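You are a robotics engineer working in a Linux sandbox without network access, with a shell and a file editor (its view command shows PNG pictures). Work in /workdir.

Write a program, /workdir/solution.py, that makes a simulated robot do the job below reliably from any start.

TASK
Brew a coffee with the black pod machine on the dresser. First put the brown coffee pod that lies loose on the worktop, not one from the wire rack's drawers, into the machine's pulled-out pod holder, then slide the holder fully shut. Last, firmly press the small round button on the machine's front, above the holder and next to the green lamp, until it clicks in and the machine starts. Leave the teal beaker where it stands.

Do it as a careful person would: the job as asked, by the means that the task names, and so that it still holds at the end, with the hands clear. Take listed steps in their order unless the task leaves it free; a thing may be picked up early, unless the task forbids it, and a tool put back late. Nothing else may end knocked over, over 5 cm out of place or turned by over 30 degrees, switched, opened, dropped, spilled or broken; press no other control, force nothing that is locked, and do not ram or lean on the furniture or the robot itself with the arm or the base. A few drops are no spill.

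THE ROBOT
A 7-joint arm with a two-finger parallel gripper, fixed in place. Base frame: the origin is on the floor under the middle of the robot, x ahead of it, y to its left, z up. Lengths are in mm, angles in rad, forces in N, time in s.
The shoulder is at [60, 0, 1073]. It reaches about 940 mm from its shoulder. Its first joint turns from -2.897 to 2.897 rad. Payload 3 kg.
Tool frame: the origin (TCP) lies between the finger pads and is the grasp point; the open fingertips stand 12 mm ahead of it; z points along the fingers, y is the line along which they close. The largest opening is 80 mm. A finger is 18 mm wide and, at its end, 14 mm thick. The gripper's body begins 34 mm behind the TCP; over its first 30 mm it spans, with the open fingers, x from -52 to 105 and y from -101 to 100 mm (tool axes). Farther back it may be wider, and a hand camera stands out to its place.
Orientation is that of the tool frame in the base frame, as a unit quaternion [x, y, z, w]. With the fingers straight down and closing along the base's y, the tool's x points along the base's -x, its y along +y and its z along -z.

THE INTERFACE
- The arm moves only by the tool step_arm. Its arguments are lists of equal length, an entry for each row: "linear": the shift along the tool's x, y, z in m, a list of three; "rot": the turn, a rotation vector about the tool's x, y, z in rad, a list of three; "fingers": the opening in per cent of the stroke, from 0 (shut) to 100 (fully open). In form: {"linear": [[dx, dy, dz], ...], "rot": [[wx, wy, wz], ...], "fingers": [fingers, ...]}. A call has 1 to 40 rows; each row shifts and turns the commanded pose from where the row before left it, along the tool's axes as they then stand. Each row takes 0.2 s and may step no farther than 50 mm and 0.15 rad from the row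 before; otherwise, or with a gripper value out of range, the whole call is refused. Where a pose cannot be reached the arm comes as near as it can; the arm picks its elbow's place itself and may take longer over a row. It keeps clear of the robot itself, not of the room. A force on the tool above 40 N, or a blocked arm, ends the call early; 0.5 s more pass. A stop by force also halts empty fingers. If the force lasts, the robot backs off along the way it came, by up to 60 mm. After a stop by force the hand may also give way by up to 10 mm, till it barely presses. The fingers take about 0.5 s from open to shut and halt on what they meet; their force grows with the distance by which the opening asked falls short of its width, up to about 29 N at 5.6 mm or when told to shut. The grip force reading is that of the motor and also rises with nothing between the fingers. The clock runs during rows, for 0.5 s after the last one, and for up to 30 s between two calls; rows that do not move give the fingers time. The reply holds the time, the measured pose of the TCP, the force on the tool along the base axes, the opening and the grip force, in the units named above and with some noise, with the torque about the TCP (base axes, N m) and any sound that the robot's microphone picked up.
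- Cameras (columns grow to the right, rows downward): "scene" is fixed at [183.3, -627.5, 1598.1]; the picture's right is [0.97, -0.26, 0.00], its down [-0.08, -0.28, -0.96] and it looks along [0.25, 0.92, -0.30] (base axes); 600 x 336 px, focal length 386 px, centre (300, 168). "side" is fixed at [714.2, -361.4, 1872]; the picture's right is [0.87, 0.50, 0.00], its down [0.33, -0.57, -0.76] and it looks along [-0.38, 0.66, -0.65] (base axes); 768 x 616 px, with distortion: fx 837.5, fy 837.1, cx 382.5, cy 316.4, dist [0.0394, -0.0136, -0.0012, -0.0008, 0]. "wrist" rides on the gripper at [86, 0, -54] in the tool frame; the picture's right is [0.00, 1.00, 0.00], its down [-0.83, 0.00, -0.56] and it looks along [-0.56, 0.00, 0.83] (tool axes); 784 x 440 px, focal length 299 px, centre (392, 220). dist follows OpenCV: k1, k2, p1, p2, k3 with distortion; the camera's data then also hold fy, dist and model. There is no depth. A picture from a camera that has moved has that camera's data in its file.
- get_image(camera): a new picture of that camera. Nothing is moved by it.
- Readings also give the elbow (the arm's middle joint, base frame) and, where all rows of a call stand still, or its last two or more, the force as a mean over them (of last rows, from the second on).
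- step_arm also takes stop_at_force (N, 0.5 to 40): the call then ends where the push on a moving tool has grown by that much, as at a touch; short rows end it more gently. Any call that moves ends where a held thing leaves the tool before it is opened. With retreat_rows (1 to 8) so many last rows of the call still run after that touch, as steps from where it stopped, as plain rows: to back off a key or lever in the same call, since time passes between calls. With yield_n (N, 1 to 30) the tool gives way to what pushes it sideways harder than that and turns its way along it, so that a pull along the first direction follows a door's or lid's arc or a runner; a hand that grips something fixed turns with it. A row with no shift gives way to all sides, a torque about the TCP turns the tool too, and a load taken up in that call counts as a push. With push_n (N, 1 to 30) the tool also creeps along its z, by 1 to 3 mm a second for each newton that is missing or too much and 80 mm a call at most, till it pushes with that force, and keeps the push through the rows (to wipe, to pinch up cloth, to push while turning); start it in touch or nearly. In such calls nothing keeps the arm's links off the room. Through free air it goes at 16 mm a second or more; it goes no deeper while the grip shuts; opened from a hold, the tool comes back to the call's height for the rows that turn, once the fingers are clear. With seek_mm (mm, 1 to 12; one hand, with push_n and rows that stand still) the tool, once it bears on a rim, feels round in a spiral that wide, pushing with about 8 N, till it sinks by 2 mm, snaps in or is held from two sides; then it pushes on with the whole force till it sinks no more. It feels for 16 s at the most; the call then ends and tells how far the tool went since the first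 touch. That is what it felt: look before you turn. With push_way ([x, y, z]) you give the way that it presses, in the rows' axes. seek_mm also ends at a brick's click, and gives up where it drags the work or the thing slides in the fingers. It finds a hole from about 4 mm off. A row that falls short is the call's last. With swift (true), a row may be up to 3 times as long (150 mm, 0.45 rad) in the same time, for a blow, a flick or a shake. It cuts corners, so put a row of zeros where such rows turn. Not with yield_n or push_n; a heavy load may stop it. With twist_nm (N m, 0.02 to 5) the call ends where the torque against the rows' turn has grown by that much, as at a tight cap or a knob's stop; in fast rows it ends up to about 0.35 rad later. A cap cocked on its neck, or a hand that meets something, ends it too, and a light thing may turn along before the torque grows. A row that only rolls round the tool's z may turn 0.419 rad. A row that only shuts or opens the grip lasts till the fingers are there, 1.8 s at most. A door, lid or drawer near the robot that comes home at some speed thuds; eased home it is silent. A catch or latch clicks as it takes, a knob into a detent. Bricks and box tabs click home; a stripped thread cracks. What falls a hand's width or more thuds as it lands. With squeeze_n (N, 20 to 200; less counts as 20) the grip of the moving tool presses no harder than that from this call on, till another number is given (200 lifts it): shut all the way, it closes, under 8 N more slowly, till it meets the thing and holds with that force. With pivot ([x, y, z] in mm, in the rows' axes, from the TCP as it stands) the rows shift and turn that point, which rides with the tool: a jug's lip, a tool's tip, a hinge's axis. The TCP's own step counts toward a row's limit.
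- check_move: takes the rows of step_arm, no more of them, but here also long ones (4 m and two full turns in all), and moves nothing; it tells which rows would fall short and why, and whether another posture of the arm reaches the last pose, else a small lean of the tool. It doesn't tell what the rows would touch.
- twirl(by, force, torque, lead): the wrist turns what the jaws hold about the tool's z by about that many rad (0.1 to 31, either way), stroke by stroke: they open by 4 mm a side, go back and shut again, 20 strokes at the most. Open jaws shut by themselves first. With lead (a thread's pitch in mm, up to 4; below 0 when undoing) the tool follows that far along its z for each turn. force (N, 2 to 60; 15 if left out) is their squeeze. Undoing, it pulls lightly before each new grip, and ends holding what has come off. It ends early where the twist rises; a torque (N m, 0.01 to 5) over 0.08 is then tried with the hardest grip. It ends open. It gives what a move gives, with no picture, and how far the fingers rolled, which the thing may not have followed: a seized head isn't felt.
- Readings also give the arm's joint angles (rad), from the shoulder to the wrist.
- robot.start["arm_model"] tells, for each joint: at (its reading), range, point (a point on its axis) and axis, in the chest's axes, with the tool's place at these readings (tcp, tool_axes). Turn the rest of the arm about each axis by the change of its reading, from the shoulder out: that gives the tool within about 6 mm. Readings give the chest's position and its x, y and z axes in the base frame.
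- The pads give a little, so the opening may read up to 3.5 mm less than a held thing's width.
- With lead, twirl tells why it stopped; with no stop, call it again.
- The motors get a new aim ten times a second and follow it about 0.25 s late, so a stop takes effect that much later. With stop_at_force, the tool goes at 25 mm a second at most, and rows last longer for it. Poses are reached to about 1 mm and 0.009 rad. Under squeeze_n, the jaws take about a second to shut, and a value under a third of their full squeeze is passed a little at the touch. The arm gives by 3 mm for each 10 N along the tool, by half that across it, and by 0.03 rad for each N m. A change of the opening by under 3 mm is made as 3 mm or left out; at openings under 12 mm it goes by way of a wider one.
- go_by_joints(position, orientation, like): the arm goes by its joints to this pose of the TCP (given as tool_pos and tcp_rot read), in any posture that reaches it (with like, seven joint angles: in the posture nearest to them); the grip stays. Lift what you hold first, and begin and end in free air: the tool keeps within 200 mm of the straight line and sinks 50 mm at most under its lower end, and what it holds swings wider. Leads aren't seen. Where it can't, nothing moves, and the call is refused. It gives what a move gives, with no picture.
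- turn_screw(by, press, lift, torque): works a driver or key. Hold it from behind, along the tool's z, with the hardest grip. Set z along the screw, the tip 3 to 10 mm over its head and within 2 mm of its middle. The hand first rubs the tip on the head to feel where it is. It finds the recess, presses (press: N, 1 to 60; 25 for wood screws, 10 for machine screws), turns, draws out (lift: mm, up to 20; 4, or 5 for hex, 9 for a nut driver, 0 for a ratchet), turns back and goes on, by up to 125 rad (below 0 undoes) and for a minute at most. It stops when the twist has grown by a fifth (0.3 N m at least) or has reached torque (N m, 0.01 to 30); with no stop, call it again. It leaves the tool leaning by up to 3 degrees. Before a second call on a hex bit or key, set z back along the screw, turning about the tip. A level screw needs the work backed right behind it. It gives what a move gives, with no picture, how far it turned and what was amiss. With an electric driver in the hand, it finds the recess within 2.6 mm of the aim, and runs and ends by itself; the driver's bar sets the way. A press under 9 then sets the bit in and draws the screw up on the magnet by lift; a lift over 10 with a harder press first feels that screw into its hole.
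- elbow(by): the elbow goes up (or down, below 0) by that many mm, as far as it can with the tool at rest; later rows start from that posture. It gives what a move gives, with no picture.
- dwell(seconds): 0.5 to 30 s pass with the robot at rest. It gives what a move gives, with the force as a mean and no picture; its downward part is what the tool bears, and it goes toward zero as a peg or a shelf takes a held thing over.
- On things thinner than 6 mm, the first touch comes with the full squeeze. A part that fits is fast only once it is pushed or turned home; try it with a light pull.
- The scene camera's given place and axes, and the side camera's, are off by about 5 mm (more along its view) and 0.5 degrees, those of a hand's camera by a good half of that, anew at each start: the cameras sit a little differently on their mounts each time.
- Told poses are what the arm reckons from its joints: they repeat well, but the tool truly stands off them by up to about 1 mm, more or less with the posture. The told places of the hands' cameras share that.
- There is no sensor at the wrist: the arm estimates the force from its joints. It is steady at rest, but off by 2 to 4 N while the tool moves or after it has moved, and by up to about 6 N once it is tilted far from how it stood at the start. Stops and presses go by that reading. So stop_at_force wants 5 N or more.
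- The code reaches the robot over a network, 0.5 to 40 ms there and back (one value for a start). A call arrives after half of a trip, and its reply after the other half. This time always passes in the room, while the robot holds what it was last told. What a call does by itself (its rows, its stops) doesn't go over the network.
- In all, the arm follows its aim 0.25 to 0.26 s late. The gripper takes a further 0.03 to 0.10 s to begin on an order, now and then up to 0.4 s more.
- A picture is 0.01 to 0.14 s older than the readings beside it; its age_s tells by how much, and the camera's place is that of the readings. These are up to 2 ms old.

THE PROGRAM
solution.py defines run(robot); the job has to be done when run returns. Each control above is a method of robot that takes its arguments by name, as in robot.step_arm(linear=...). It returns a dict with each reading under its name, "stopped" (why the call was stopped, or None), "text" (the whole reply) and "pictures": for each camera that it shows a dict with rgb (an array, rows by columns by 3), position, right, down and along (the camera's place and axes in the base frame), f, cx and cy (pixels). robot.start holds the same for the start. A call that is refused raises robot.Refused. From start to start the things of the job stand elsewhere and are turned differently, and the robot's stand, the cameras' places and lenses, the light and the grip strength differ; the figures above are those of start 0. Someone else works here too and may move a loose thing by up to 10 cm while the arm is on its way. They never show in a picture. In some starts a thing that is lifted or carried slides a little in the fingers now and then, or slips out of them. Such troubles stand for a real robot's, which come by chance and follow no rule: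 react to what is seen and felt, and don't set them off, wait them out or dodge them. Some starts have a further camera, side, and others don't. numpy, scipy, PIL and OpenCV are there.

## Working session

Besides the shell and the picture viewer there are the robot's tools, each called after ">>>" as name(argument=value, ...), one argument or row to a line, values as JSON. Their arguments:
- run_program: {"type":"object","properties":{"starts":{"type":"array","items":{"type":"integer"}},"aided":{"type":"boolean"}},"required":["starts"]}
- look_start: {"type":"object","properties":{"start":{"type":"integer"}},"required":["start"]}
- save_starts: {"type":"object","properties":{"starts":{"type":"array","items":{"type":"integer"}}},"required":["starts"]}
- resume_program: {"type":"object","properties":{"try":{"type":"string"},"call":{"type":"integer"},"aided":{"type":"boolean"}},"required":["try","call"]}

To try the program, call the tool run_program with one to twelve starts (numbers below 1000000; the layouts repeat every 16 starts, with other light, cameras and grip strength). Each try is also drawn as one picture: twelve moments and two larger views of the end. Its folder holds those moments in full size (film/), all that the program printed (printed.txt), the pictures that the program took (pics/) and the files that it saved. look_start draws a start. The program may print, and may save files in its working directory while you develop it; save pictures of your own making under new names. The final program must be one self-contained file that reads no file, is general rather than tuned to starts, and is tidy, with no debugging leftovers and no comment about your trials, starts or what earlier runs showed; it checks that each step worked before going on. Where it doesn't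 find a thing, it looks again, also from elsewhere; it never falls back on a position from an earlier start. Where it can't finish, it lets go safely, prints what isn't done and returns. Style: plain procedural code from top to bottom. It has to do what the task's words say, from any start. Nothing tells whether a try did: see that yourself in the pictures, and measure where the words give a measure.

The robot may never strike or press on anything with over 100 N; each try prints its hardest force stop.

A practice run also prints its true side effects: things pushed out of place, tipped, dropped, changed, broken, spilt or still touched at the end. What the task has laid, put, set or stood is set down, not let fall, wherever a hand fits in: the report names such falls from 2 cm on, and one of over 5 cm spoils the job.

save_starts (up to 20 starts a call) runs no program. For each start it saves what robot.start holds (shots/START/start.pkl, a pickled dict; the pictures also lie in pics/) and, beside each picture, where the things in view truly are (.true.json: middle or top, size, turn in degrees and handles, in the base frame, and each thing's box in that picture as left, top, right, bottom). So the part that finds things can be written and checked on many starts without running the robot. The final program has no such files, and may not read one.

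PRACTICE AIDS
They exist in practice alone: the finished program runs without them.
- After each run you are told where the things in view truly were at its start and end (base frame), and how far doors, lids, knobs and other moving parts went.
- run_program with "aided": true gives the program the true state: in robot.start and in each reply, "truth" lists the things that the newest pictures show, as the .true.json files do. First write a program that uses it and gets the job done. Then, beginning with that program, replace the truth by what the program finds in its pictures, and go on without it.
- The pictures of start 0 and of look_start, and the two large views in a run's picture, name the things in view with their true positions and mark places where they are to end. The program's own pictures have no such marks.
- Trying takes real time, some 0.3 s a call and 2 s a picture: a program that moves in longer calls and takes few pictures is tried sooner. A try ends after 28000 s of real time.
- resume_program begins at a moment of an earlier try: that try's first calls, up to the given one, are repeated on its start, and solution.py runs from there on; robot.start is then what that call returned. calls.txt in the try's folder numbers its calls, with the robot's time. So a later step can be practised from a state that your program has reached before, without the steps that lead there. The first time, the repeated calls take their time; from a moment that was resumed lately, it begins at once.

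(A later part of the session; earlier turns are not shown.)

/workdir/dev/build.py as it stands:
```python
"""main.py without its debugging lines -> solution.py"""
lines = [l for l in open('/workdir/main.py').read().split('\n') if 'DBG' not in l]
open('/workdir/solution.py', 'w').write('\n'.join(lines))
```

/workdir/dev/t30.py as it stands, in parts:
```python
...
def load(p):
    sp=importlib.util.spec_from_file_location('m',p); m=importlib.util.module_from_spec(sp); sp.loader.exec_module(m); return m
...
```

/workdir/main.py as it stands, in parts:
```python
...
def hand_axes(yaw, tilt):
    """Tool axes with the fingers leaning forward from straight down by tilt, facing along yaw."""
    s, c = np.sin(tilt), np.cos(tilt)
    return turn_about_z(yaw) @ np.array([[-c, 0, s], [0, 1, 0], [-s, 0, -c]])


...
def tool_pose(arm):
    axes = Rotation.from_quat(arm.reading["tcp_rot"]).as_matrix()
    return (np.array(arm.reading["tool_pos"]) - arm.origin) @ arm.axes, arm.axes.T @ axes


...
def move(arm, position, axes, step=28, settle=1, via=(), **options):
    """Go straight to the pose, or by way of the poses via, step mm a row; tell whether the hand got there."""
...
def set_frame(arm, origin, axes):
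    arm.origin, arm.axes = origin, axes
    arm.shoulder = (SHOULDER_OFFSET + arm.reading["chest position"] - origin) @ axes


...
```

```bash
cd /workdir && python3 dev/build.py && cp solution.py dev/good_v6.py && cat > dev/flick.py <<'EOF'

# ---- DEV HARNESS: the same move as in the try, with the jaws told to go only a little under the pod's width
def run(robot):
    arm = SimpleNamespace(robot=robot, reading=robot.start, heard="", fingers=47, mount=np.zeros(3), slide=0.0, failed_grips=[], trail=[])
    set_frame(arm, np.array([626., -280, 1256]), np.eye(3))
    move(arm, [0, 432, -280], hand_axes(np.radians(105), np.radians(-48)), step=20)
    print(tool_pose(arm)[0].round(), arm.reading["stopped"], arm.reading["width"], arm.reading["gripper_force"])
    robot.dwell(seconds=2)
EOF
cat main.py dev/flick.py > solution.py
```

```text
(no output)
```

>>> resume_program(
  try="036_start503",
  call=116,
)

```text
start 503: the program ran to its end; ended at 135 s after 2 calls; force stops 0; side effects: none; picture: runs/038_start503/film.png
truly, at the start (base frame, mm): coffee pod middle [658.0, 83.0, 925.0], turned 46.0 degrees; coffee machine holder top [626.0, -280.0, 1256.0], turned 180.0 degrees; pod holder middle [614.0, -280.0, 1268.0], slid to 85.0 (shut 0.0, open 85.0); coffee button middle [667.0, -310.0, 1344.0], slid to -0.0 (shut 0.0, open 3.0)
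truly, at the end (base frame, mm): coffee pod middle [588.0, 26.0, 929.0], turned 142.0 degrees; pod holder middle [614.0, -280.0, 1268.0], slid to 85.0 (shut 0.0, open 85.0); coffee button middle [667.0, -310.0, 1344.0], slid to -0.0 (shut 0.0, open 3.0); battery drawer middle [705.0, 175.0, 764.0], slid to 0.0 (shut 0.0, open 394.0); clothes peg drawer middle [878.0, 283.0, 984.0], slid to 0.0 (shut 0.0, open 205.0); tea light drawer middle [878.0, 28.0, 984.0], slid to 0.0 (shut 0.0, open 205.0); saucer middle [903.0, 38.0, 1105.0], turned -86.0 degrees; saucer middle [903.0, 38.0, 1111.0], turned -85.0 degrees; saucer middle [903.0, 38.0, 1118.0], turned -84.0 degrees; saucer middle [903.0, 38.0, 1124.0], turned -82.0 degrees; cake plate middle [928.0, 253.0, 1105.0], turned -87.0 degrees; cake plate middle [928.0, 253.0, 1111.0], turned -85.0 degrees; cake plate middle [928.0, 253.0, 1116.0], turned -84.0 degrees; cake plate middle [928.0, 253.0, 1122.0], turned -83.0 degrees; coffee pod middle [680.0, -210.0, 939.0], turned -180.0 degrees; coffee pod middle [750.0, -210.0, 939.0], turned -180.0 degrees
truly, parts that move: pod holder slides from 0 (shut) to 85 (open) mm: 85 at the start, 85 to 85 on the way, 85 at the end; coffee button slides from 0 (shut) to 3 (open) mm: -0 at the start, -0 to -0 on the way, -0 at the end; upper pod drawer slides from 0 (shut) to 200 (open) mm: 0 at the start, 0 to 0 on the way, 0 at the end; tea light drawer slides from 0 (shut) to 205 (open) mm: 0 at the start, 0 to 0 on the way, 0 at the end; battery drawer slides from 0 (shut) to 394 (open) mm: 0 at the start, 0 to 0 on the way, 0 at the end; clothes peg drawer slides from 0 (shut) to 205 (open) mm: 0 at the start, 0 to 0 on the way, 0 at the end; lower pod drawer slides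 from 0 (shut) to 200 (open) mm: 0 at the start, 0 to 0 on the way, 0 at the end
[  -3.  437. -278.] stopped in row 13: the held thing left the tool; the commanded pose is now the measured one 38.0 0.1
```

```bash
cd /workdir && cp dev/good_v6.py solution.py
```

```text
(no output)
```

```bash
cd /workdir && python3 dev/build.py && cmp solution.py dev/good_v6.py && python3 - <<'EOF'
import ast,re,collections
src=open('/workdir/solution.py').read()
t=ast.parse(src)
loads=collections.Counter(n.id for n in ast.walk(t) if isinstance(n,ast.Name) and isinstance(n.ctx,ast.Load))
defs=[n.name for n in t.body if isinstance(n,ast.FunctionDef)]+[x.id for n in t.body if isinstance(n,ast.Assign) for y in n.targets for x in ast.walk(y) if isinstance(x,ast.Name)]
print("unused globals:",[d for d in defs if not loads[d]])
import builtins
for f in [n for n in t.body if isinstance(n,ast.FunctionDef)]:
    st={n.id for n in ast.walk(f) if isinstance(n,ast.Name) and isinstance(n.ctx,ast.Store)}|{a.arg for n in ast.walk(f) if isinstance(n,ast.arguments) for a in n.args+([n.vararg] if n.vararg else [])+([n.kwarg] if n.kwarg else [])}|{n.name for n in ast.walk(f) if isinstance(n,ast.FunctionDef) and n is not f}
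    ld={n.id for n in ast.walk(f) if isinstance(n,ast.Name) and isinstance(n.ctx,ast.Load)}
    un=st-ld-{'_'}; und=ld-st-set(defs)-set(dir(builtins))-{'np','cv2','itertools','Rotation','map_coordinates','SimpleNamespace','partial'}
    if un or und: print(f.name,'unused',un,'undefined',und)
print(len(src.splitlines()),'lines;', 'triple blanks:',len(re.findall(r'\n{4,}',src)), '; prints:',src.count('print('), '; open(:', len(re.findall(r'\bopen\(',src)), '; truth:', src.count('truth'))
EOF
sed -n '/^def run/,$p' solution.py
```

```text
unused globals: ['run']
926 lines; triple blanks: 0 ; prints: 5 ; open(: 0 ; truth: 0
def run(robot):
    arm = SimpleNamespace(robot=robot, reading=robot.start, heard="", fingers=OPEN, mount=np.zeros(3), slide=0.0,
                          failed_grips=[], trail=[])
    set_frame(arm, np.zeros(3), np.eye(3))
    if not locate_machine(arm):
        print("Not done: the machine wasn't found, so pod, holder and button are as they were.")
        return
    if not load_pod(arm):
        print("Not done: the pod isn't in the holder, the holder isn't shut and the machine isn't started.")
    elif not shut_holder(arm):
        print("Not done: the holder isn't shut and the machine isn't started.")
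    elif not start_machine(arm):
        print("Not done: the machine isn't started.")
    else:
        print("The coffee is brewing.")
    travel(arm, *HAND_CLEAR)
```

>>> run_program(
  starts=[3016,3017,3018,3019,3020,3021,3022,3023,3024,3025,3026,3027],
)

```text
start 3016: the program ran to its end; ended at 90 s after 72 calls; force stops 0; side effects: none; picture: runs/039_start3016/film.png
truly, at the start (base frame, mm): coffee pod middle [142.0, 763.0, 925.0], turned 166.0 degrees; coffee machine holder top [499.0, 457.0, 1256.0], turned -135.0 degrees; pod holder middle [490.0, 448.0, 1268.0], slid to 85.0 (shut 0.0, open 85.0); coffee button middle [550.0, 465.0, 1344.0], slid to -0.0 (shut 0.0, open 3.0)
truly, at the end (base frame, mm): coffee pod middle [569.0, 519.0, 1271.0], turned 146.0 degrees; coffee machine holder top [559.0, 517.0, 1256.0], turned -135.0 degrees; pod holder middle [551.0, 508.0, 1268.0], slid to 0.0 (shut 0.0, open 85.0); coffee button middle [550.0, 465.0, 1344.0], slid to -0.0 (shut 0.0, open 3.0); espresso beaker middle [559.0, 516.0, 1154.0], turned -135.0 degrees; pod coffee machine middle [636.0, 594.0, 1235.0], turned -45.0 degrees; mug middle [647.0, 662.0, 1536.0], turned -39.0 degrees; mug middle [743.0, 562.0, 1536.0], turned -48.0 degrees; coffee pod middle [537.0, 495.0, 1022.0], turned -135.0 degrees; coffee pod middle [587.0, 446.0, 1022.0], turned -135.0 degrees
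truly, parts that move: pod holder slides from 0 (shut) to 85 (open) mm: 85 at the start, -0 to 85 on the way, 0 at the end; coffee button slides from 0 (shut) to 3 (open) mm: -0 at the start, -0 to 3 on the way, -0 at the end; upper pod drawer slides from 0 (shut) to 200 (open) mm: 0 at the start, 0 to 0 on the way, 0 at the end; battery drawer slides from 0 (shut) to 394 (open) mm: 0 at the start, 0 to 0 on the way, 0 at the end; clothes peg drawer slides from 0 (shut) to 205 (open) mm: 0 at the start, 0 to 0 on the way, 0 at the end; tea light drawer slides from 0 (shut) to 205 (open) mm: 0 at the start, 0 to 0 on the way, 0 at the end
The coffee is brewing.

start 3017: the program ran to its end; ended at 92 s after 78 calls; force stops 0; side effects: none; picture: runs/039_start3017/film.png
truly, at the start (base frame, mm): coffee pod middle [781.0, -238.0, 925.0], turned 70.0 degrees; coffee machine holder top [527.0, -499.0, 1256.0], turned 135.0 degrees; pod holder middle [519.0, -490.0, 1268.0], slid to 85.0 (shut 0.0, open 85.0); coffee button middle [536.0, -550.0, 1344.0], slid to -0.0 (shut 0.0, open 3.0)
truly, at the end (base frame, mm): coffee pod middle [589.0, -560.0, 1271.0], turned 118.0 degrees; coffee machine holder top [588.0, -559.0, 1256.0], turned 135.0 degrees; pod holder middle [579.0, -551.0, 1268.0], slid to 0.0 (shut 0.0, open 85.0); coffee button middle [536.0, -550.0, 1344.0], slid to -0.0 (shut 0.0, open 3.0); espresso beaker middle [587.0, -559.0, 1154.0], turned 135.0 degrees; pod coffee machine middle [665.0, -636.0, 1235.0], turned -135.0 degrees; mug middle [732.0, -648.0, 1536.0], turned -129.0 degrees; mug middle [633.0, -743.0, 1536.0], turned -138.0 degrees; coffee pod middle [566.0, -537.0, 1022.0], turned 135.0 degrees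; coffee pod middle [516.0, -587.0, 1022.0], turned 135.0 degrees
truly, parts that move: pod holder slides from 0 (shut) to 85 (open) mm: 85 at the start, -0 to 85 on the way, 0 at the end; coffee button slides from 0 (shut) to 3 (open) mm: -0 at the start, -0 to 3 on the way, -0 at the end; upper pod drawer slides from 0 (shut) to 200 (open) mm: 0 at the start, 0 to 0 on the way, 0 at the end; tea light drawer slides from 0 (shut) to 205 (open) mm: 0 at the start, 0 to 0 on the way, 0 at the end; battery drawer slides from 0 (shut) to 394 (open) mm: 0 at the start, 0 to 0 on the way, 0 at the end; clothes peg drawer slides from 0 (shut) to 205 (open) mm: 0 at the start, 0 to 0 on the way, 0 at the end
The coffee is brewing.

start 3018: the program ran to its end; ended at 79 s after 65 calls; force stops 0; side effects: none; picture: runs/039_start3018/film.png
truly, at the start (base frame, mm): coffee pod middle [739.0, 284.0, 925.0], turned 151.0 degrees; coffee machine holder top [726.0, -30.0, 1256.0], turned 180.0 degrees; pod holder middle [714.0, -30.0, 1268.0], slid to 85.0 (shut 0.0, open 85.0); coffee button middle [767.0, -60.0, 1344.0], slid to -0.0 (shut 0.0, open 3.0)
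truly, at the end (base frame, mm): coffee pod middle [809.0, -25.0, 1271.0], turned 144.0 degrees; coffee machine holder top [811.0, -30.0, 1256.0], turned -180.0 degrees; pod holder middle [799.0, -30.0, 1268.0], slid to 0.0 (shut 0.0, open 85.0); coffee button middle [768.0, -60.0, 1344.0], slid to -0.0 (shut 0.0, open 3.0); espresso beaker middle [810.0, -30.0, 1154.0], turned -180.0 degrees; pod coffee machine middle [920.0, -30.0, 1235.0], turned -90.0 degrees; mug middle [973.0, -128.0, 1536.0], turned -93.0 degrees; coffee pod middle [780.0, -30.0, 1022.0], turned -180.0 degrees; coffee pod middle [780.0, -100.0, 1022.0], turned -180.0 degrees
truly, parts that move: pod holder slides from 0 (shut) to 85 (open) mm: 85 at the start, -0 to 85 on the way, 0 at the end; coffee button slides from 0 (shut) to 3 (open) mm: -0 at the start, -0 to 3 on the way, -0 at the end; upper pod drawer slides from 0 (shut) to 200 (open) mm: 0 at the start, 0 to 0 on the way, 0 at the end; tea light drawer slides from 0 (shut) to 205 (open) mm: 0 at the start, 0 to 0 on the way, 0 at the end; battery drawer slides from 0 (shut) to 394 (open) mm: 0 at the start, 0 to 0 on the way, 0 at the end; clothes peg drawer slides from 0 (shut) to 205 (open) mm: 0 at the start, 0 to 0 on the way, 0 at the end; lower pod drawer slides from 0 (shut) to 200 (open) mm: 0 at the start, 0 to 0 on the way, 0 at the end
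The coffee is brewing.

start 3019: the program ran to its end; ended at 91 s after 77 calls; force stops 0; side effects: none; picture: runs/039_start3019/film.png
truly, at the start (base frame, mm): coffee pod middle [158.0, 506.0, 925.0], turned -166.0 degrees; coffee machine holder top [570.0, 245.0, 1256.0], turned -135.0 degrees; pod holder middle [561.0, 236.0, 1268.0], slid to 85.0 (shut 0.0, open 85.0); coffee button middle [620.0, 253.0, 1344.0], slid to -0.0 (shut 0.0, open 3.0)
truly, at the end (base frame, mm): coffee pod middle [626.0, 307.0, 1271.0], turned -171.0 degrees; coffee machine holder top [630.0, 305.0, 1256.0], turned -135.0 degrees; pod holder middle [621.0, 296.0, 1268.0], slid to 0.0 (shut 0.0, open 85.0); coffee button middle [621.0, 253.0, 1344.0], slid to -0.0 (shut 0.0, open 3.0); espresso beaker middle [629.0, 304.0, 1154.0], turned -135.0 degrees; pod coffee machine middle [707.0, 382.0, 1235.0], turned -45.0 degrees; mug middle [718.0, 450.0, 1536.0], turned -39.0 degrees; mug middle [814.0, 350.0, 1536.0], turned -48.0 degrees; coffee pod middle [608.0, 283.0, 1022.0], turned -135.0 degrees; coffee pod middle [658.0, 233.0, 1022.0], turned -135.0 degrees
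truly, parts that move: pod holder slides from 0 (shut) to 85 (open) mm: 85 at the start, -0 to 85 on the way, 0 at the end; coffee button slides from 0 (shut) to 3 (open) mm: -0 at the start, -0 to 3 on the way, -0 at the end; upper pod drawer slides from 0 (shut) to 200 (open) mm: 0 at the start, 0 to 0 on the way, 0 at the end; battery drawer slides from 0 (shut) to 394 (open) mm: 0 at the start, 0 to 0 on the way, 0 at the end; clothes peg drawer slides from 0 (shut) to 205 (open) mm: 0 at the start, 0 to 0 on the way, 0 at the end; tea light drawer slides from 0 (shut) to 205 (open) mm: 0 at the start, 0 to 0 on the way, 0 at the end; lower pod drawer slides from 0 (shut) to 200 (open) mm: 0 at the start, 0 to 0 on the way, 0 at the end
The coffee is brewing.

start 3020: the program ran to its end; ended at 80 s after 67 calls; force stops 0; side effects: none; picture: runs/039_start3020/film.png
truly, at the start (base frame, mm): coffee pod middle [109.0, 791.0, 925.0], turned -18.0 degrees; coffee machine holder top [499.0, 528.0, 1256.0], turned -135.0 degrees; pod holder middle [490.0, 519.0, 1268.0], slid to 85.0 (shut 0.0, open 85.0); coffee button middle [550.0, 536.0, 1344.0], slid to -0.0 (shut 0.0, open 3.0)
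truly, at the end (base frame, mm): coffee pod middle [555.0, 586.0, 1271.0], turned -30.0 degrees; coffee machine holder top [559.0, 588.0, 1256.0], turned -135.0 degrees; pod holder middle [551.0, 579.0, 1268.0], slid to 0.0 (shut 0.0, open 85.0); coffee button middle [550.0, 536.0, 1344.0], slid to -0.0 (shut 0.0, open 3.0); espresso beaker middle [559.0, 587.0, 1154.0], turned -135.0 degrees; pod coffee machine middle [636.0, 665.0, 1235.0], turned -45.0 degrees; mug middle [743.0, 633.0, 1536.0], turned -48.0 degrees; coffee pod middle [537.0, 566.0, 1022.0], turned -135.0 degrees; coffee pod middle [587.0, 516.0, 1022.0], turned -135.0 degrees
truly, parts that move: pod holder slides from 0 (shut) to 85 (open) mm: 85 at the start, -0 to 85 on the way, 0 at the end; coffee button slides from 0 (shut) to 3 (open) mm: -0 at the start, -0 to 3 on the way, -0 at the end; upper pod drawer slides from 0 (shut) to 200 (open) mm: 0 at the start, 0 to 0 on the way, 0 at the end; battery drawer slides from 0 (shut) to 394 (open) mm: 0 at the start, 0 to 0 on the way, 0 at the end; clothes peg drawer slides from 0 (shut) to 205 (open) mm: 0 at the start, 0 to 0 on the way, 0 at the end; tea light drawer slides from 0 (shut) to 205 (open) mm: 0 at the start, 0 to 0 on the way, 0 at the end
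The coffee is brewing.

start 3021: the program ran to its end; ended at 353 s after 390 calls; force stops 0; side effects: coffee pod h7 on the floor; picture: runs/039_start3021/film.png
truly, at the start (base frame, mm): coffee pod middle [765.0, 288.0, 925.0], turned -28.0 degrees; coffee machine holder top [528.0, -75.0, 1256.0], turned 135.0 degrees; pod holder middle [519.0, -66.0, 1268.0], slid to 85.0 (shut 0.0, open 85.0); coffee button middle [536.0, -126.0, 1344.0], slid to -0.0 (shut 0.0, open 3.0); pod coffee machine middle [665.0, -212.0, 1235.0], turned -135.0 degrees; espresso beaker middle [587.0, -134.0, 1154.0], turned 135.0 degrees
truly, at the end (base frame, mm): 
truly, parts that move: pod holder slides from 0 (shut) to 85 (open) mm: 85 at the start, 85 to 85 on the way, 85 at the end; coffee button slides from 0 (shut) to 3 (open) mm: -0 at the start, -0 to -0 on the way, -0 at the end; upper pod drawer slides from 0 (shut) to 200 (open) mm: 0 at the start, 0 to 0 on the way, 0 at the end; battery drawer slides from 0 (shut) to 394 (open) mm: 0 at the start, 0 to 0 on the way, 0 at the end; tea light drawer slides from 0 (shut) to 205 (open) mm: 0 at the start, 0 to 0 on the way, 0 at the end; clothes peg drawer slides from 0 (shut) to 205 (open) mm: 0 at the start, 0 to 0 on the way, 0 at the end; lower pod drawer slides from 0 (shut) to 200 (open) mm: 0 at the start, 0 to 0 on the way, 0 at the end; teaspoon drawer slides from 0 (shut) to 394 (open) mm: 0 at the start, 0 to 0 on the way, 0 at the end
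Not done: the pod isn't in the holder, the holder isn't shut and the machine isn't started.

start 3022: the program ran to its end; ended at 84 s after 72 calls; force stops 0; side effects: none; picture: runs/039_start3022/film.png
truly, at the start (base frame, mm): coffee pod middle [673.0, -486.0, 925.0], turned 102.0 degrees; coffee machine holder top [370.0, -476.0, 1256.0], turned 90.0 degrees; pod holder middle [370.0, -464.0, 1268.0], slid to 85.0 (shut 0.0, open 85.0); coffee button middle [340.0, -517.0, 1344.0], slid to -0.0 (shut 0.0, open 3.0); mug middle [135.0, -725.0, 1536.0], turned -176.0 degrees; mug middle [272.0, -723.0, 1536.0], turned 177.0 degrees
truly, at the end (base frame, mm): coffee pod middle [371.0, -567.0, 1271.0], turned 73.0 degrees; coffee machine holder top [370.0, -561.0, 1256.0], turned 90.0 degrees; pod holder middle [370.0, -549.0, 1268.0], slid to 0.0 (shut 0.0, open 85.0); coffee button middle [340.0, -518.0, 1344.0], slid to -0.0 (shut 0.0, open 3.0); espresso beaker middle [370.0, -560.0, 1154.0], turned 90.0 degrees; pod coffee machine middle [370.0, -670.0, 1235.0], turned -180.0 degrees; mug middle [410.0, -726.0, 1536.0], turned -174.0 degrees; mug middle [272.0, -723.0, 1536.0], turned 177.0 degrees; coffee pod middle [370.0, -530.0, 1022.0], turned 90.0 degrees; coffee pod middle [300.0, -530.0, 1022.0], turned 90.0 degrees
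truly, parts that move: pod holder slides from 0 (shut) to 85 (open) mm: 85 at the start, -0 to 85 on the way, 0 at the end; coffee button slides from 0 (shut) to 3 (open) mm: -0 at the start, -0 to 3 on the way, -0 at the end; tea light drawer slides from 0 (shut) to 205 (open) mm: 0 at the start, 0 to 0 on the way, 0 at the end; battery drawer slides from 0 (shut) to 394 (open) mm: 0 at the start, 0 to 0 on the way, 0 at the end; upper pod drawer slides from 0 (shut) to 200 (open) mm: 0 at the start, 0 to 0 on the way, 0 at the end
The coffee is brewing.

start 3023: the program ran to its end; ended at 257 s after 282 calls; force stops 0; side effects: none; picture: runs/039_start3023/film.png
truly, at the start (base frame, mm): coffee pod middle [721.0, 254.0, 925.0], turned -39.0 degrees; coffee machine holder top [726.0, -30.0, 1256.0], turned 180.0 degrees; pod holder middle [714.0, -30.0, 1268.0], slid to 85.0 (shut 0.0, open 85.0); coffee button middle [767.0, -60.0, 1344.0], slid to -0.0 (shut 0.0, open 3.0)
truly, at the end (base frame, mm): coffee pod middle [810.0, -34.0, 1271.0], turned -46.0 degrees; coffee machine holder top [811.0, -30.0, 1256.0], turned 180.0 degrees; pod holder middle [799.0, -30.0, 1268.0], slid to 0.0 (shut 0.0, open 85.0); coffee button middle [768.0, -60.0, 1344.0], slid to -0.0 (shut 0.0, open 3.0); espresso beaker middle [810.0, -30.0, 1154.0], turned 180.0 degrees; pod coffee machine middle [920.0, -30.0, 1235.0], turned -90.0 degrees; mug middle [976.0, 10.0, 1536.0], turned -84.0 degrees; mug middle [973.0, -129.0, 1536.0], turned -93.0 degrees; coffee pod middle [780.0, -30.0, 1022.0], turned 180.0 degrees; coffee pod middle [780.0, -100.0, 1022.0], turned 180.0 degrees
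truly, parts that move: pod holder slides from 0 (shut) to 85 (open) mm: 85 at the start, -0 to 85 on the way, 0 at the end; coffee button slides from 0 (shut) to 3 (open) mm: -0 at the start, -0 to 3 on the way, -0 at the end; upper pod drawer slides from 0 (shut) to 200 (open) mm: 0 at the start, 0 to 0 on the way, 0 at the end; tea light drawer slides from 0 (shut) to 205 (open) mm: 0 at the start, 0 to 0 on the way, 0 at the end; battery drawer slides from 0 (shut) to 394 (open) mm: 0 at the start, 0 to 0 on the way, 0 at the end; lower pod drawer slides from 0 (shut) to 200 (open) mm: 0 at the start, 0 to 0 on the way, 0 at the end; teaspoon drawer slides from 0 (shut) to 394 (open) mm: 0 at the start, 0 to 0 on the way, 0 at the end; clothes peg drawer slides from 0 (shut) to 205 (open) mm: 0 at the start, 0 to 0 on the way, 0 at the end
The coffee is brewing.

start 3024: the program ran to its end; ended at 223 s after 202 calls; force stops 0; side effects: none; picture: runs/039_start3024/film.png
truly, at the start (base frame, mm): coffee pod middle [401.0, 282.0, 925.0], turned 118.0 degrees; coffee machine holder top [570.0, 103.0, 1256.0], turned -135.0 degrees; pod holder middle [561.0, 95.0, 1268.0], slid to 85.0 (shut 0.0, open 85.0); coffee button middle [620.0, 111.0, 1344.0], slid to -0.0 (shut 0.0, open 3.0); right china cupboard door middle [378.0, 528.0, 1627.0], turned to 0.0 degrees (shut 0.0, open 100.0); mug middle [718.0, 308.0, 1536.0], turned -39.0 degrees
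truly, at the end (base frame, mm): coffee pod middle [634.0, 162.0, 1271.0], turned -171.0 degrees; coffee machine holder top [630.0, 163.0, 1256.0], turned -135.0 degrees; pod holder middle [621.0, 155.0, 1268.0], slid to 0.0 (shut 0.0, open 85.0); coffee button middle [621.0, 112.0, 1344.0], slid to -0.0 (shut 0.0, open 3.0); espresso beaker middle [629.0, 163.0, 1154.0], turned -135.0 degrees; pod coffee machine middle [707.0, 241.0, 1235.0], turned -45.0 degrees; mug middle [718.0, 308.0, 1536.0], turned -39.0 degrees; mug middle [814.0, 209.0, 1536.0], turned -48.0 degrees; coffee pod middle [608.0, 142.0, 1022.0], turned -135.0 degrees; coffee pod middle [658.0, 92.0, 1022.0], turned -135.0 degrees
truly, parts that move: pod holder slides from 0 (shut) to 85 (open) mm: 85 at the start, -0 to 85 on the way, 0 at the end; coffee button slides from 0 (shut) to 3 (open) mm: -0 at the start, -0 to 3 on the way, -0 at the end; right china cupboard door turns from 0 (shut) to 100 (open) degrees: 0 at the start, 0 to 0 on the way, 0 at the end; upper pod drawer slides from 0 (shut) to 200 (open) mm: 0 at the start, 0 to 0 on the way, 0 at the end; tea light drawer slides from 0 (shut) to 205 (open) mm: 0 at the start, 0 to 0 on the way, 0 at the end; lower pod drawer slides from 0 (shut) to 200 (open) mm: 0 at the start, 0 to 0 on the way, 0 at the end; battery drawer slides from 0 (shut) to 394 (open) mm: 0 at the start, 0 to 0 on the way, 0 at the end; clothes peg drawer slides from 0 (shut) to 205 (open) mm: 0 at the start, 0 to 0 on the way, 0 at the end
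The coffee is brewing.

start 3025: the program ran to its end; ended at 79 s after 65 calls; force stops 0; side effects: none; picture: runs/039_start3025/film.png
truly, at the start (base frame, mm): coffee pod middle [617.0, 444.0, 925.0], turned -134.0 degrees; coffee machine holder top [676.0, -30.0, 1256.0], turned 180.0 degrees; pod holder middle [664.0, -30.0, 1268.0], slid to 85.0 (shut 0.0, open 85.0); coffee button middle [717.0, -60.0, 1344.0], slid to -0.0 (shut 0.0, open 3.0)
truly, at the end (base frame, mm): coffee pod middle [764.0, -34.0, 1271.0], turned -154.0 degrees; coffee machine holder top [761.0, -30.0, 1256.0], turned 180.0 degrees; pod holder middle [749.0, -30.0, 1268.0], slid to 0.0 (shut 0.0, open 85.0); coffee button middle [718.0, -60.0, 1344.0], slid to -0.0 (shut 0.0, open 3.0); espresso beaker middle [760.0, -30.0, 1154.0], turned 180.0 degrees; pod coffee machine middle [870.0, -30.0, 1235.0], turned -90.0 degrees; mug middle [923.0, -129.0, 1536.0], turned -93.0 degrees; coffee pod middle [730.0, -30.0, 1022.0], turned 180.0 degrees; coffee pod middle [730.0, -100.0, 1022.0], turned 180.0 degrees
truly, parts that move: pod holder slides from 0 (shut) to 85 (open) mm: 85 at the start, -0 to 85 on the way, 0 at the end; coffee button slides from 0 (shut) to 3 (open) mm: -0 at the start, -0 to 3 on the way, -0 at the end; upper pod drawer slides from 0 (shut) to 200 (open) mm: 0 at the start, 0 to 0 on the way, 0 at the end; battery drawer slides from 0 (shut) to 394 (open) mm: 0 at the start, 0 to 0 on the way, 0 at the end; clothes peg drawer slides from 0 (shut) to 205 (open) mm: 0 at the start, 0 to 0 on the way, 0 at the end; tea light drawer slides from 0 (shut) to 205 (open) mm: 0 at the start, 0 to 0 on the way, 0 at the end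; lower pod drawer slides from 0 (shut) to 200 (open) mm: 0 at the start, 0 to 0 on the way, 0 at the end
The coffee is brewing.

start 3026: the program ran to its end; ended at 80 s after 68 calls; force stops 0; side effects: none; picture: runs/039_start3026/film.png
truly, at the start (base frame, mm): coffee pod middle [318.0, 722.0, 925.0], turned 69.0 degrees; coffee machine holder top [426.0, 320.0, 1256.0], turned 180.0 degrees; pod holder middle [414.0, 320.0, 1268.0], slid to 85.0 (shut 0.0, open 85.0); coffee button middle [468.0, 290.0, 1344.0], slid to -0.0 (shut 0.0, open 3.0); espresso beaker middle [510.0, 320.0, 1154.0], turned 180.0 degrees
truly, at the end (base frame, mm): coffee pod middle [513.0, 326.0, 1271.0], turned 10.0 degrees; coffee machine holder top [511.0, 320.0, 1256.0], turned 180.0 degrees; pod holder middle [499.0, 320.0, 1268.0], slid to 0.0 (shut 0.0, open 85.0); coffee button middle [468.0, 290.0, 1344.0], slid to -0.0 (shut 0.0, open 3.0); espresso beaker middle [510.0, 320.0, 1154.0], turned 180.0 degrees; pod coffee machine middle [620.0, 320.0, 1235.0], turned -90.0 degrees; mug middle [673.0, 221.0, 1536.0], turned -93.0 degrees; coffee pod middle [480.0, 320.0, 1022.0], turned 180.0 degrees; coffee pod middle [480.0, 250.0, 1022.0], turned 180.0 degrees
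truly, parts that move: pod holder slides from 0 (shut) to 85 (open) mm: 85 at the start, -0 to 85 on the way, 0 at the end; coffee button slides from 0 (shut) to 3 (open) mm: -0 at the start, -0 to 3 on the way, -0 at the end; upper pod drawer slides from 0 (shut) to 200 (open) mm: 0 at the start, 0 to 0 on the way, 0 at the end; battery drawer slides from 0 (shut) to 394 (open) mm: 0 at the start, 0 to 0 on the way, 0 at the end; tea light drawer slides from 0 (shut) to 205 (open) mm: 0 at the start, 0 to 0 on the way, 0 at the end; clothes peg drawer slides from 0 (shut) to 205 (open) mm: 0 at the start, 0 to 0 on the way, 0 at the end
The coffee is brewing.

start 3027: the program ran to its end; ended at 390 s after 429 calls; force stops 0; side effects: none; picture: runs/039_start3027/film.png
truly, at the start (base frame, mm): coffee pod middle [652.0, 304.0, 925.0], turned -119.0 degrees; coffee machine holder top [726.0, 20.0, 1256.0], turned 180.0 degrees; pod holder middle [714.0, 20.0, 1268.0], slid to 85.0 (shut 0.0, open 85.0); coffee button middle [767.0, -10.0, 1344.0], slid to -0.0 (shut 0.0, open 3.0)
truly, at the end (base frame, mm): coffee pod middle [812.0, 19.0, 1271.0], turned -123.0 degrees; coffee machine holder top [811.0, 20.0, 1256.0], turned 180.0 degrees; pod holder middle [799.0, 20.0, 1268.0], slid to 0.0 (shut 0.0, open 85.0); coffee button middle [768.0, -10.0, 1344.0], slid to -0.0 (shut 0.0, open 3.0); espresso beaker middle [810.0, 20.0, 1154.0], turned 180.0 degrees; pod coffee machine middle [920.0, 20.0, 1235.0], turned -90.0 degrees; mug middle [976.0, 60.0, 1536.0], turned -84.0 degrees; mug middle [973.0, -79.0, 1536.0], turned -93.0 degrees; coffee pod middle [780.0, 20.0, 1022.0], turned 180.0 degrees; coffee pod middle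 [780.0, -50.0, 1022.0], turned 180.0 degrees
truly, parts that move: pod holder slides from 0 (shut) to 85 (open) mm: 85 at the start, -0 to 85 on the way, 0 at the end; coffee button slides from 0 (shut) to 3 (open) mm: -0 at the start, -0 to 3 on the way, -0 at the end; upper pod drawer slides from 0 (shut) to 200 (open) mm: 0 at the start, 0 to 0 on the way, 0 at the end; tea light drawer slides from 0 (shut) to 205 (open) mm: 0 at the start, 0 to 0 on the way, 0 at the end; battery drawer slides from 0 (shut) to 394 (open) mm: 0 at the start, 0 to 0 on the way, 0 at the end; lower pod drawer slides from 0 (shut) to 200 (open) mm: 0 at the start, 0 to 0 on the way, 0 at the end; clothes peg drawer slides from 0 (shut) to 205 (open) mm: 0 at the start, 0 to 0 on the way, 0 at the end; right china cupboard door turns from 0 (shut) to 100 (open) degrees: 0 at the start, 0 to 0 on the way, 0 at the end
The coffee is brewing.
```

```bash
cd /workdir && cmp solution.py dev/good_v6.py && cmp solution.py runs/039_start3021/solution.py && echo same && python3 - <<'EOF'
import cv2, numpy as np, glob
tiles=[]
for s in range(3016,3028):
    f=sorted(glob.glob(f'/workdir/runs/039_start{s}/pics/*_wrist.png'))[-1]
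    im=cv2.imread(f)[60:400,252:532].copy()
    im=cv2.resize(im,(190,230)); cv2.putText(im,str(s),(4,16),0,0.55,(0,255,255),2); tiles.append(im)
cv2.imwrite('/workdir/c2.png',np.vstack([np.hstack(tiles[:6]),np.hstack(tiles[6:])]))
EOF
for s in 3021 3023 3024 3027; do echo == $s; awk '{printf "%s:%s%s ", $1,$2,substr($4,1,1)}' runs/039_start$s/calls.txt | cut -d' ' -f24-52; done; head -c 600 runs/039_start3021/pics/003_wrist.json
```

```text
same
== 3021
24:21.9g 25:24.9c 26:24.9c 27:26.3s 28:26.3g 29:27.8c 30:29.1s 31:29.2g 32:32.3s 33:34.4s 34:35.9s 35:37.6s 36:39.1s 37:39.2c 38:39.3c 39:39.3c 40:40.3s 41:40.3c 42:40.5c 43:40.5c 44:41.6s 45:41.7c 46:41.8c 47:41.8c 48:43.1s 49:43.2c 50:43.3c 51:43.4c 52:44.5s
== 3023
24:23.0c 25:23.0c 26:24.3s 27:24.3g 28:26.1c 29:27.4s 30:27.4g 31:30.5s 32:32.6s 33:34.1s 34:35.9s 35:35.9c 36:35.9c 37:37.3s 38:38.9s 39:38.9c 40:39.0c 41:43.5s 42:43.5g 43:43.6c 44:45.3s 45:46.1e 46:46.2g 47:46.2c 48:47.7s 49:47.8g 50:48.0c 51:50.4s 52:50.4g
== 3024
24:20.8s 25:22.0e 26:22.0g 27:24.4s 28:26.5s 29:27.8s 30:29.6s 31:29.6c 32:29.6c 33:30.9s 34:32.4s 35:32.4c 36:32.5c 37:36.9s 38:36.9g 39:36.9c 40:38.6s 41:40.4e 42:40.4g 43:40.4c 44:42.0s 45:42.0g 46:42.2c 47:44.6s 48:44.6g 49:45.0c 50:45.1c 51:45.1c 52:45.1c
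== 3027
24:20.9g 25:23.3s 26:25.4s 27:26.9s 28:28.7s 29:28.7c 30:28.8c 31:28.8c 32:28.8c 33:30.4s 34:31.9s 35:33.5s 36:33.5c 37:33.6c 38:37.4s 39:37.4g 40:37.4c 41:39.2s 42:40.0e 43:40.0g 44:40.1c 45:41.6s 46:42.5e 47:42.5g 48:42.8c 49:45.2s 50:45.2g 51:45.7c 52:49.4shead: cannot open 'runs/039_start3021/pics/003_wrist.json' for reading: No such file or directory
```

View /workdir/c2.png

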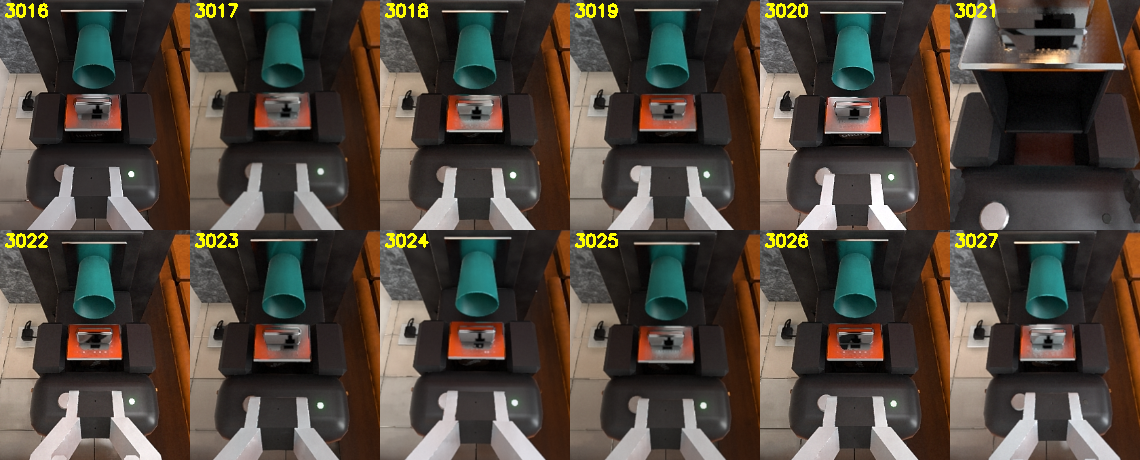

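```bash
cd /workdir && cat > solution.py <<'EOF'
def run(robot):
    s = robot.start
    print(s["tool_pos"], s["stopped"], s["width"], s["gripper_force"], [l for l in s["text"].splitlines() if l.startswith("heard")])
    robot.dwell(seconds=1.5)
    robot.get_image(camera="wrist")
EOF
```

```text
(no output)
```

>>> resume_program(
  try="039_start3021",
  call=35,
)

```text
start 3021: the program ran to its end; ended at 40 s after 2 calls; force stops 0; side effects: none; picture: runs/040_start3021/film.png
truly, at the start (base frame, mm): coffee pod middle [765.0, 288.0, 925.0], turned -28.0 degrees; coffee machine holder top [528.0, -75.0, 1256.0], turned 135.0 degrees; pod holder middle [519.0, -66.0, 1268.0], slid to 85.0 (shut 0.0, open 85.0); coffee button middle [536.0, -126.0, 1344.0], slid to -0.0 (shut 0.0, open 3.0); pod coffee machine middle [665.0, -212.0, 1235.0], turned -135.0 degrees; espresso beaker middle [587.0, -134.0, 1154.0], turned 135.0 degrees
truly, at the end (base frame, mm): coffee pod middle [741.0, 263.0, 925.0], turned 113.0 degrees; coffee machine holder top [528.0, -75.0, 1256.0], turned 135.0 degrees; pod holder middle [519.0, -66.0, 1268.0], slid to 85.0 (shut 0.0, open 85.0); coffee button middle [536.0, -126.0, 1344.0], slid to -0.0 (shut 0.0, open 3.0); tea light drawer middle [923.0, -36.0, 984.0], slid to 0.0 (shut 0.0, open 205.0); clothes peg drawer middle [1104.0, 144.0, 984.0], slid to 0.0 (shut 0.0, open 205.0); coffee pod middle [566.0, -113.0, 1022.0], turned 135.0 degrees; coffee pod middle [566.0, -113.0, 939.0], turned 135.0 degrees
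truly, parts that move: pod holder slides from 0 (shut) to 85 (open) mm: 85 at the start, 85 to 85 on the way, 85 at the end; coffee button slides from 0 (shut) to 3 (open) mm: -0 at the start, -0 to -0 on the way, -0 at the end; upper pod drawer slides from 0 (shut) to 200 (open) mm: 0 at the start, 0 to 0 on the way, 0 at the end; battery drawer slides from 0 (shut) to 394 (open) mm: 0 at the start, 0 to 0 on the way, 0 at the end; tea light drawer slides from 0 (shut) to 205 (open) mm: 0 at the start, 0 to 0 on the way, 0 at the end; clothes peg drawer slides from 0 (shut) to 205 (open) mm: 0 at the start, 0 to 0 on the way, 0 at the end
[801.2, 252.7, 986.4] stopped in row 6: the held thing left the tool; the commanded pose is now the measured one 0.0 17.2 []
```

>>> resume_program(
  try="039_start3023",
  call=37,
)

```text
start 3023: the program ran to its end; ended at 39 s after 2 calls; force stops 0; side effects: none; picture: runs/041_start3023/film.png
truly, at the start (base frame, mm): coffee pod middle [721.0, 254.0, 925.0], turned -39.0 degrees; coffee machine holder top [726.0, -30.0, 1256.0], turned 180.0 degrees; pod holder middle [714.0, -30.0, 1268.0], slid to 85.0 (shut 0.0, open 85.0); coffee button middle [767.0, -60.0, 1344.0], slid to -0.0 (shut 0.0, open 3.0)
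truly, at the end (base frame, mm): coffee pod middle [651.0, 237.0, 925.0], turned 7.0 degrees; coffee machine holder top [726.0, -30.0, 1256.0], turned 180.0 degrees; pod holder middle [714.0, -30.0, 1268.0], slid to 85.0 (shut 0.0, open 85.0); coffee button middle [767.0, -60.0, 1344.0], slid to -0.0 (shut 0.0, open 3.0); tea light drawer middle [978.0, 277.0, 984.0], slid to 0.0 (shut 0.0, open 205.0); coffee pod middle [780.0, 40.0, 939.0], turned 180.0 degrees; coffee pod middle [850.0, 40.0, 1022.0], turned 180.0 degrees; coffee pod middle [850.0, 40.0, 939.0], turned 180.0 degrees; battery drawer middle [805.0, 425.0, 764.0], slid to 0.0 (shut 0.0, open 394.0); saucer middle [1003.0, 287.0, 1105.0], turned -86.0 degrees; saucer middle [1003.0, 288.0, 1111.0], turned -85.0 degrees; saucer middle [1003.0, 287.0, 1118.0], turned -84.0 degrees; saucer middle [1003.0, 288.0, 1124.0], turned -82.0 degrees; coffee pod middle [780.0, -30.0, 939.0], turned 180.0 degrees; upper pod drawer middle [912.0, -30.0, 1011.0], slid to 0.0 (shut 0.0, open 200.0); lower pod drawer middle [912.0, -30.0, 928.0], slid to 0.0 (shut 0.0, open 200.0)
truly, parts that move: pod holder slides from 0 (shut) to 85 (open) mm: 85 at the start, 85 to 85 on the way, 85 at the end; coffee button slides from 0 (shut) to 3 (open) mm: -0 at the start, -0 to -0 on the way, -0 at the end; upper pod drawer slides from 0 (shut) to 200 (open) mm: 0 at the start, 0 to 0 on the way, 0 at the end; tea light drawer slides from 0 (shut) to 205 (open) mm: 0 at the start, 0 to 0 on the way, 0 at the end; battery drawer slides from 0 (shut) to 394 (open) mm: 0 at the start, 0 to 0 on the way, 0 at the end; lower pod drawer slides from 0 (shut) to 200 (open) mm: 0 at the start, 0 to 0 on the way, 0 at the end
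[754.6, 268.6, 983.3] stopped in row 5: the held thing left the tool; the commanded pose is now the measured one 0.0 31.5 []
```

```bash
cd /workdir && cp solution.py dev/peek.py && cp dev/good_v6.py solution.py
```

```text
(no output)
```

```bash
cd /workdir && awk '{printf "%s:%s%s ", $1,$2,substr($4,1,1)}' runs/039_start3021/calls.txt | tr ' ' '\n' | sed -n 36,150p | grep -v 'c$' | tr '\n' ' '; ls runs/039_start3021/pics | grep png | head -30 | tr '\n' ' ' | sed 's/_wrist.png//g'; python3 - <<'EOF'
import cv2, numpy as np, glob
fs=sorted(glob.glob('/workdir/runs/039_start3021/pics/*_wrist.png'))[9:21]
tiles=[]
for f in fs:
    im=cv2.resize(cv2.imread(f),(320,180)); cv2.putText(im,f.split('/')[-1][:3],(4,16),0,0.55,(0,255,255),2); tiles.append(im)
cv2.imwrite('/workdir/c2.png',np.vstack([np.hstack(tiles[i:i+4]) for i in range(0,12,4)]))
EOF
```

```text
36:39.1s 40:40.3s 44:41.6s 48:43.1s 52:44.5s 56:48.4s 59:50.6s 60:50.6g 62:52.3s 63:52.3g 65:53.9s 66:53.9g 68:56.5s 69:56.5g 71:60.5s 72:60.5g 79:64.7s 80:64.7g 82:67.7s 83:67.7g 84:70.6s 85:72.7s 86:74.0s 87:75.7s 106:84.7s 107:87.4s 108:89.3s 109:90.6s 110:91.9s 111:93.8s 112:94.9s 115:96.7s 116:100.4s 117:103.6s 118:104.5s 119:105.5e 120:105.5g 122:107.3s 123:107.3g 125:108.9s 126:108.9g 128:111.5s 129:111.5g 131:115.9s 132:118.8s 133:119.7e 134:119.7g 137:124.2s 138:126.0s 139:127.0e 140:127.0g 142:131.6s 143:132.4e 144:132.4g 145:137.5s 146:139.6s 147:141.2s 148:142.9s 000_scene.png 000_side.png 000 002 004 009 012 015 019 024 027 032 035 068 071 075 078 082 090 094 136 139 142 146 152 159 164 185 188 191 
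```

View /workdir/c2.png

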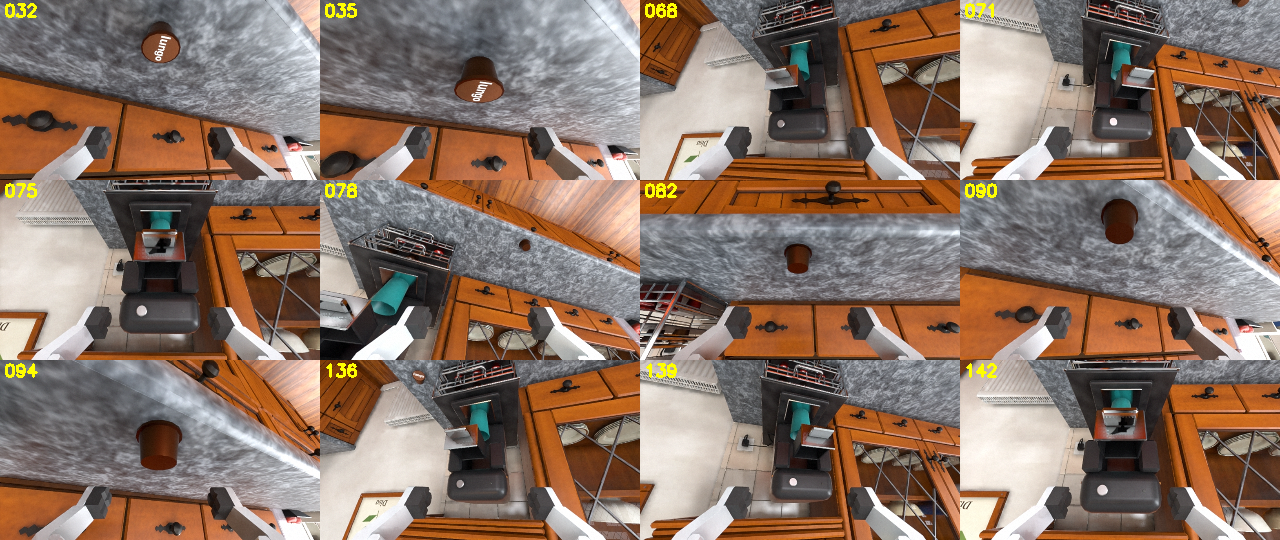

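```bash
cd /workdir && awk '{printf "%s:%s%s ", $1,$2,substr($4,1,1)}' runs/039_start3021/calls.txt | tr ' ' '\n' | sed -n 145,200p | tr '\n' ' '; python3 - <<'EOF'
import cv2, numpy as np, glob
fs=sorted(glob.glob('/workdir/runs/039_start3021/pics/*_wrist.png'))[21:29]
tiles=[]
for f in fs:
    im=cv2.resize(cv2.imread(f),(320,180)); cv2.putText(im,f.split('/')[-1][:3],(4,16),0,0.55,(0,255,255),2); tiles.append(im)
cv2.imwrite('/workdir/c2.png',np.vstack([np.hstack(tiles[i:i+4]) for i in range(0,8,4)]))
EOF
```

```text
145:137.5s 146:139.6s 147:141.2s 148:142.9s 149:142.9c 150:142.9c 151:144.2s 152:145.0e 153:146.9s 154:149.3s 155:150.6s 156:152.5s 157:153.6s 158:153.7c 159:153.8c 160:157.7s 161:161.2s 162:161.2g 163:161.3c 164:163.0s 165:163.0g 166:163.0c 167:164.6s 168:164.6g 169:164.9c 170:167.2s 171:167.2g 172:167.8c 173:171.5s 174:174.5s 175:175.3e 176:175.3g 177:176.7c 178:176.7c 179:179.9s 180:181.4s 181:182.4e 182:182.4g 183:186.9c 184:188.2s 185:189.0e 186:189.0g 187:193.5s 188:195.6s 189:196.9s 190:198.6s 191:200.1s 192:200.1c 193:200.2c 194:204.2s 195:207.3s 196:207.3g 197:207.4c 198:209.1s 199:209.1g 200:209.1c 
```

View /workdir/c2.png

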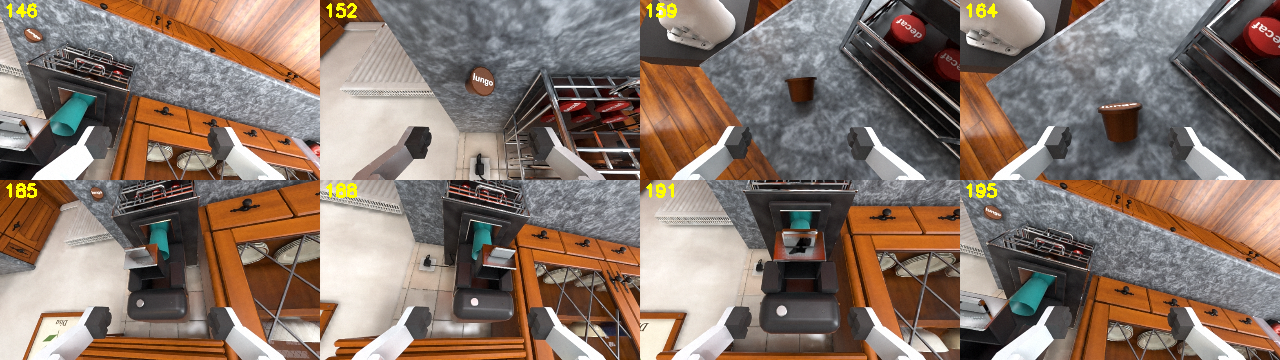

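```bash
cd /workdir && cp dev/peek.py solution.py && python3 - <<'EOF'
import cv2, numpy as np, glob, json
fs=sorted(glob.glob('/workdir/runs/039_start3021/pics/*_wrist.png'))[29:35]
tiles=[]
R=np.array([[1,1,0],[-1,1,0],[0,0,2**.5]]).T/2**.5
R=np.array([[2**-.5,2**-.5,0],[-2**-.5,2**-.5,0],[0,0,1]])
for f in fs:
    j=json.load(open(f[:-3]+'json'))
    print(f[-13:-10], ((np.array(j['position'])-[528,-75,1256])@R).round(), (np.array(j['along'])@R).round(2))
    im=cv2.resize(cv2.imread(f),(400,225)); cv2.putText(im,f.split('/')[-1][:3],(4,16),0,0.55,(0,255,255),2); tiles.append(im)
cv2.imwrite('/workdir/c2.png',np.vstack([np.hstack(tiles[i:i+3]) for i in range(0,6,3)]))
EOF
```

```text
200 [-159. -228. -217.] [ 0.86 -0.   -0.51]
207 [   3. -229. -147.] [ 0.02 -0.03 -1.  ]
212 [ -17. -205. -196.] [ 0.03 -0.04 -1.  ]
224 [-227.   87.  142.] [ 0.87 -0.23 -0.43]
227 [-229.  -85.  141.] [ 0.87  0.22 -0.44]
230 [-176.    2.  117.] [ 0.9  -0.01 -0.44]
```

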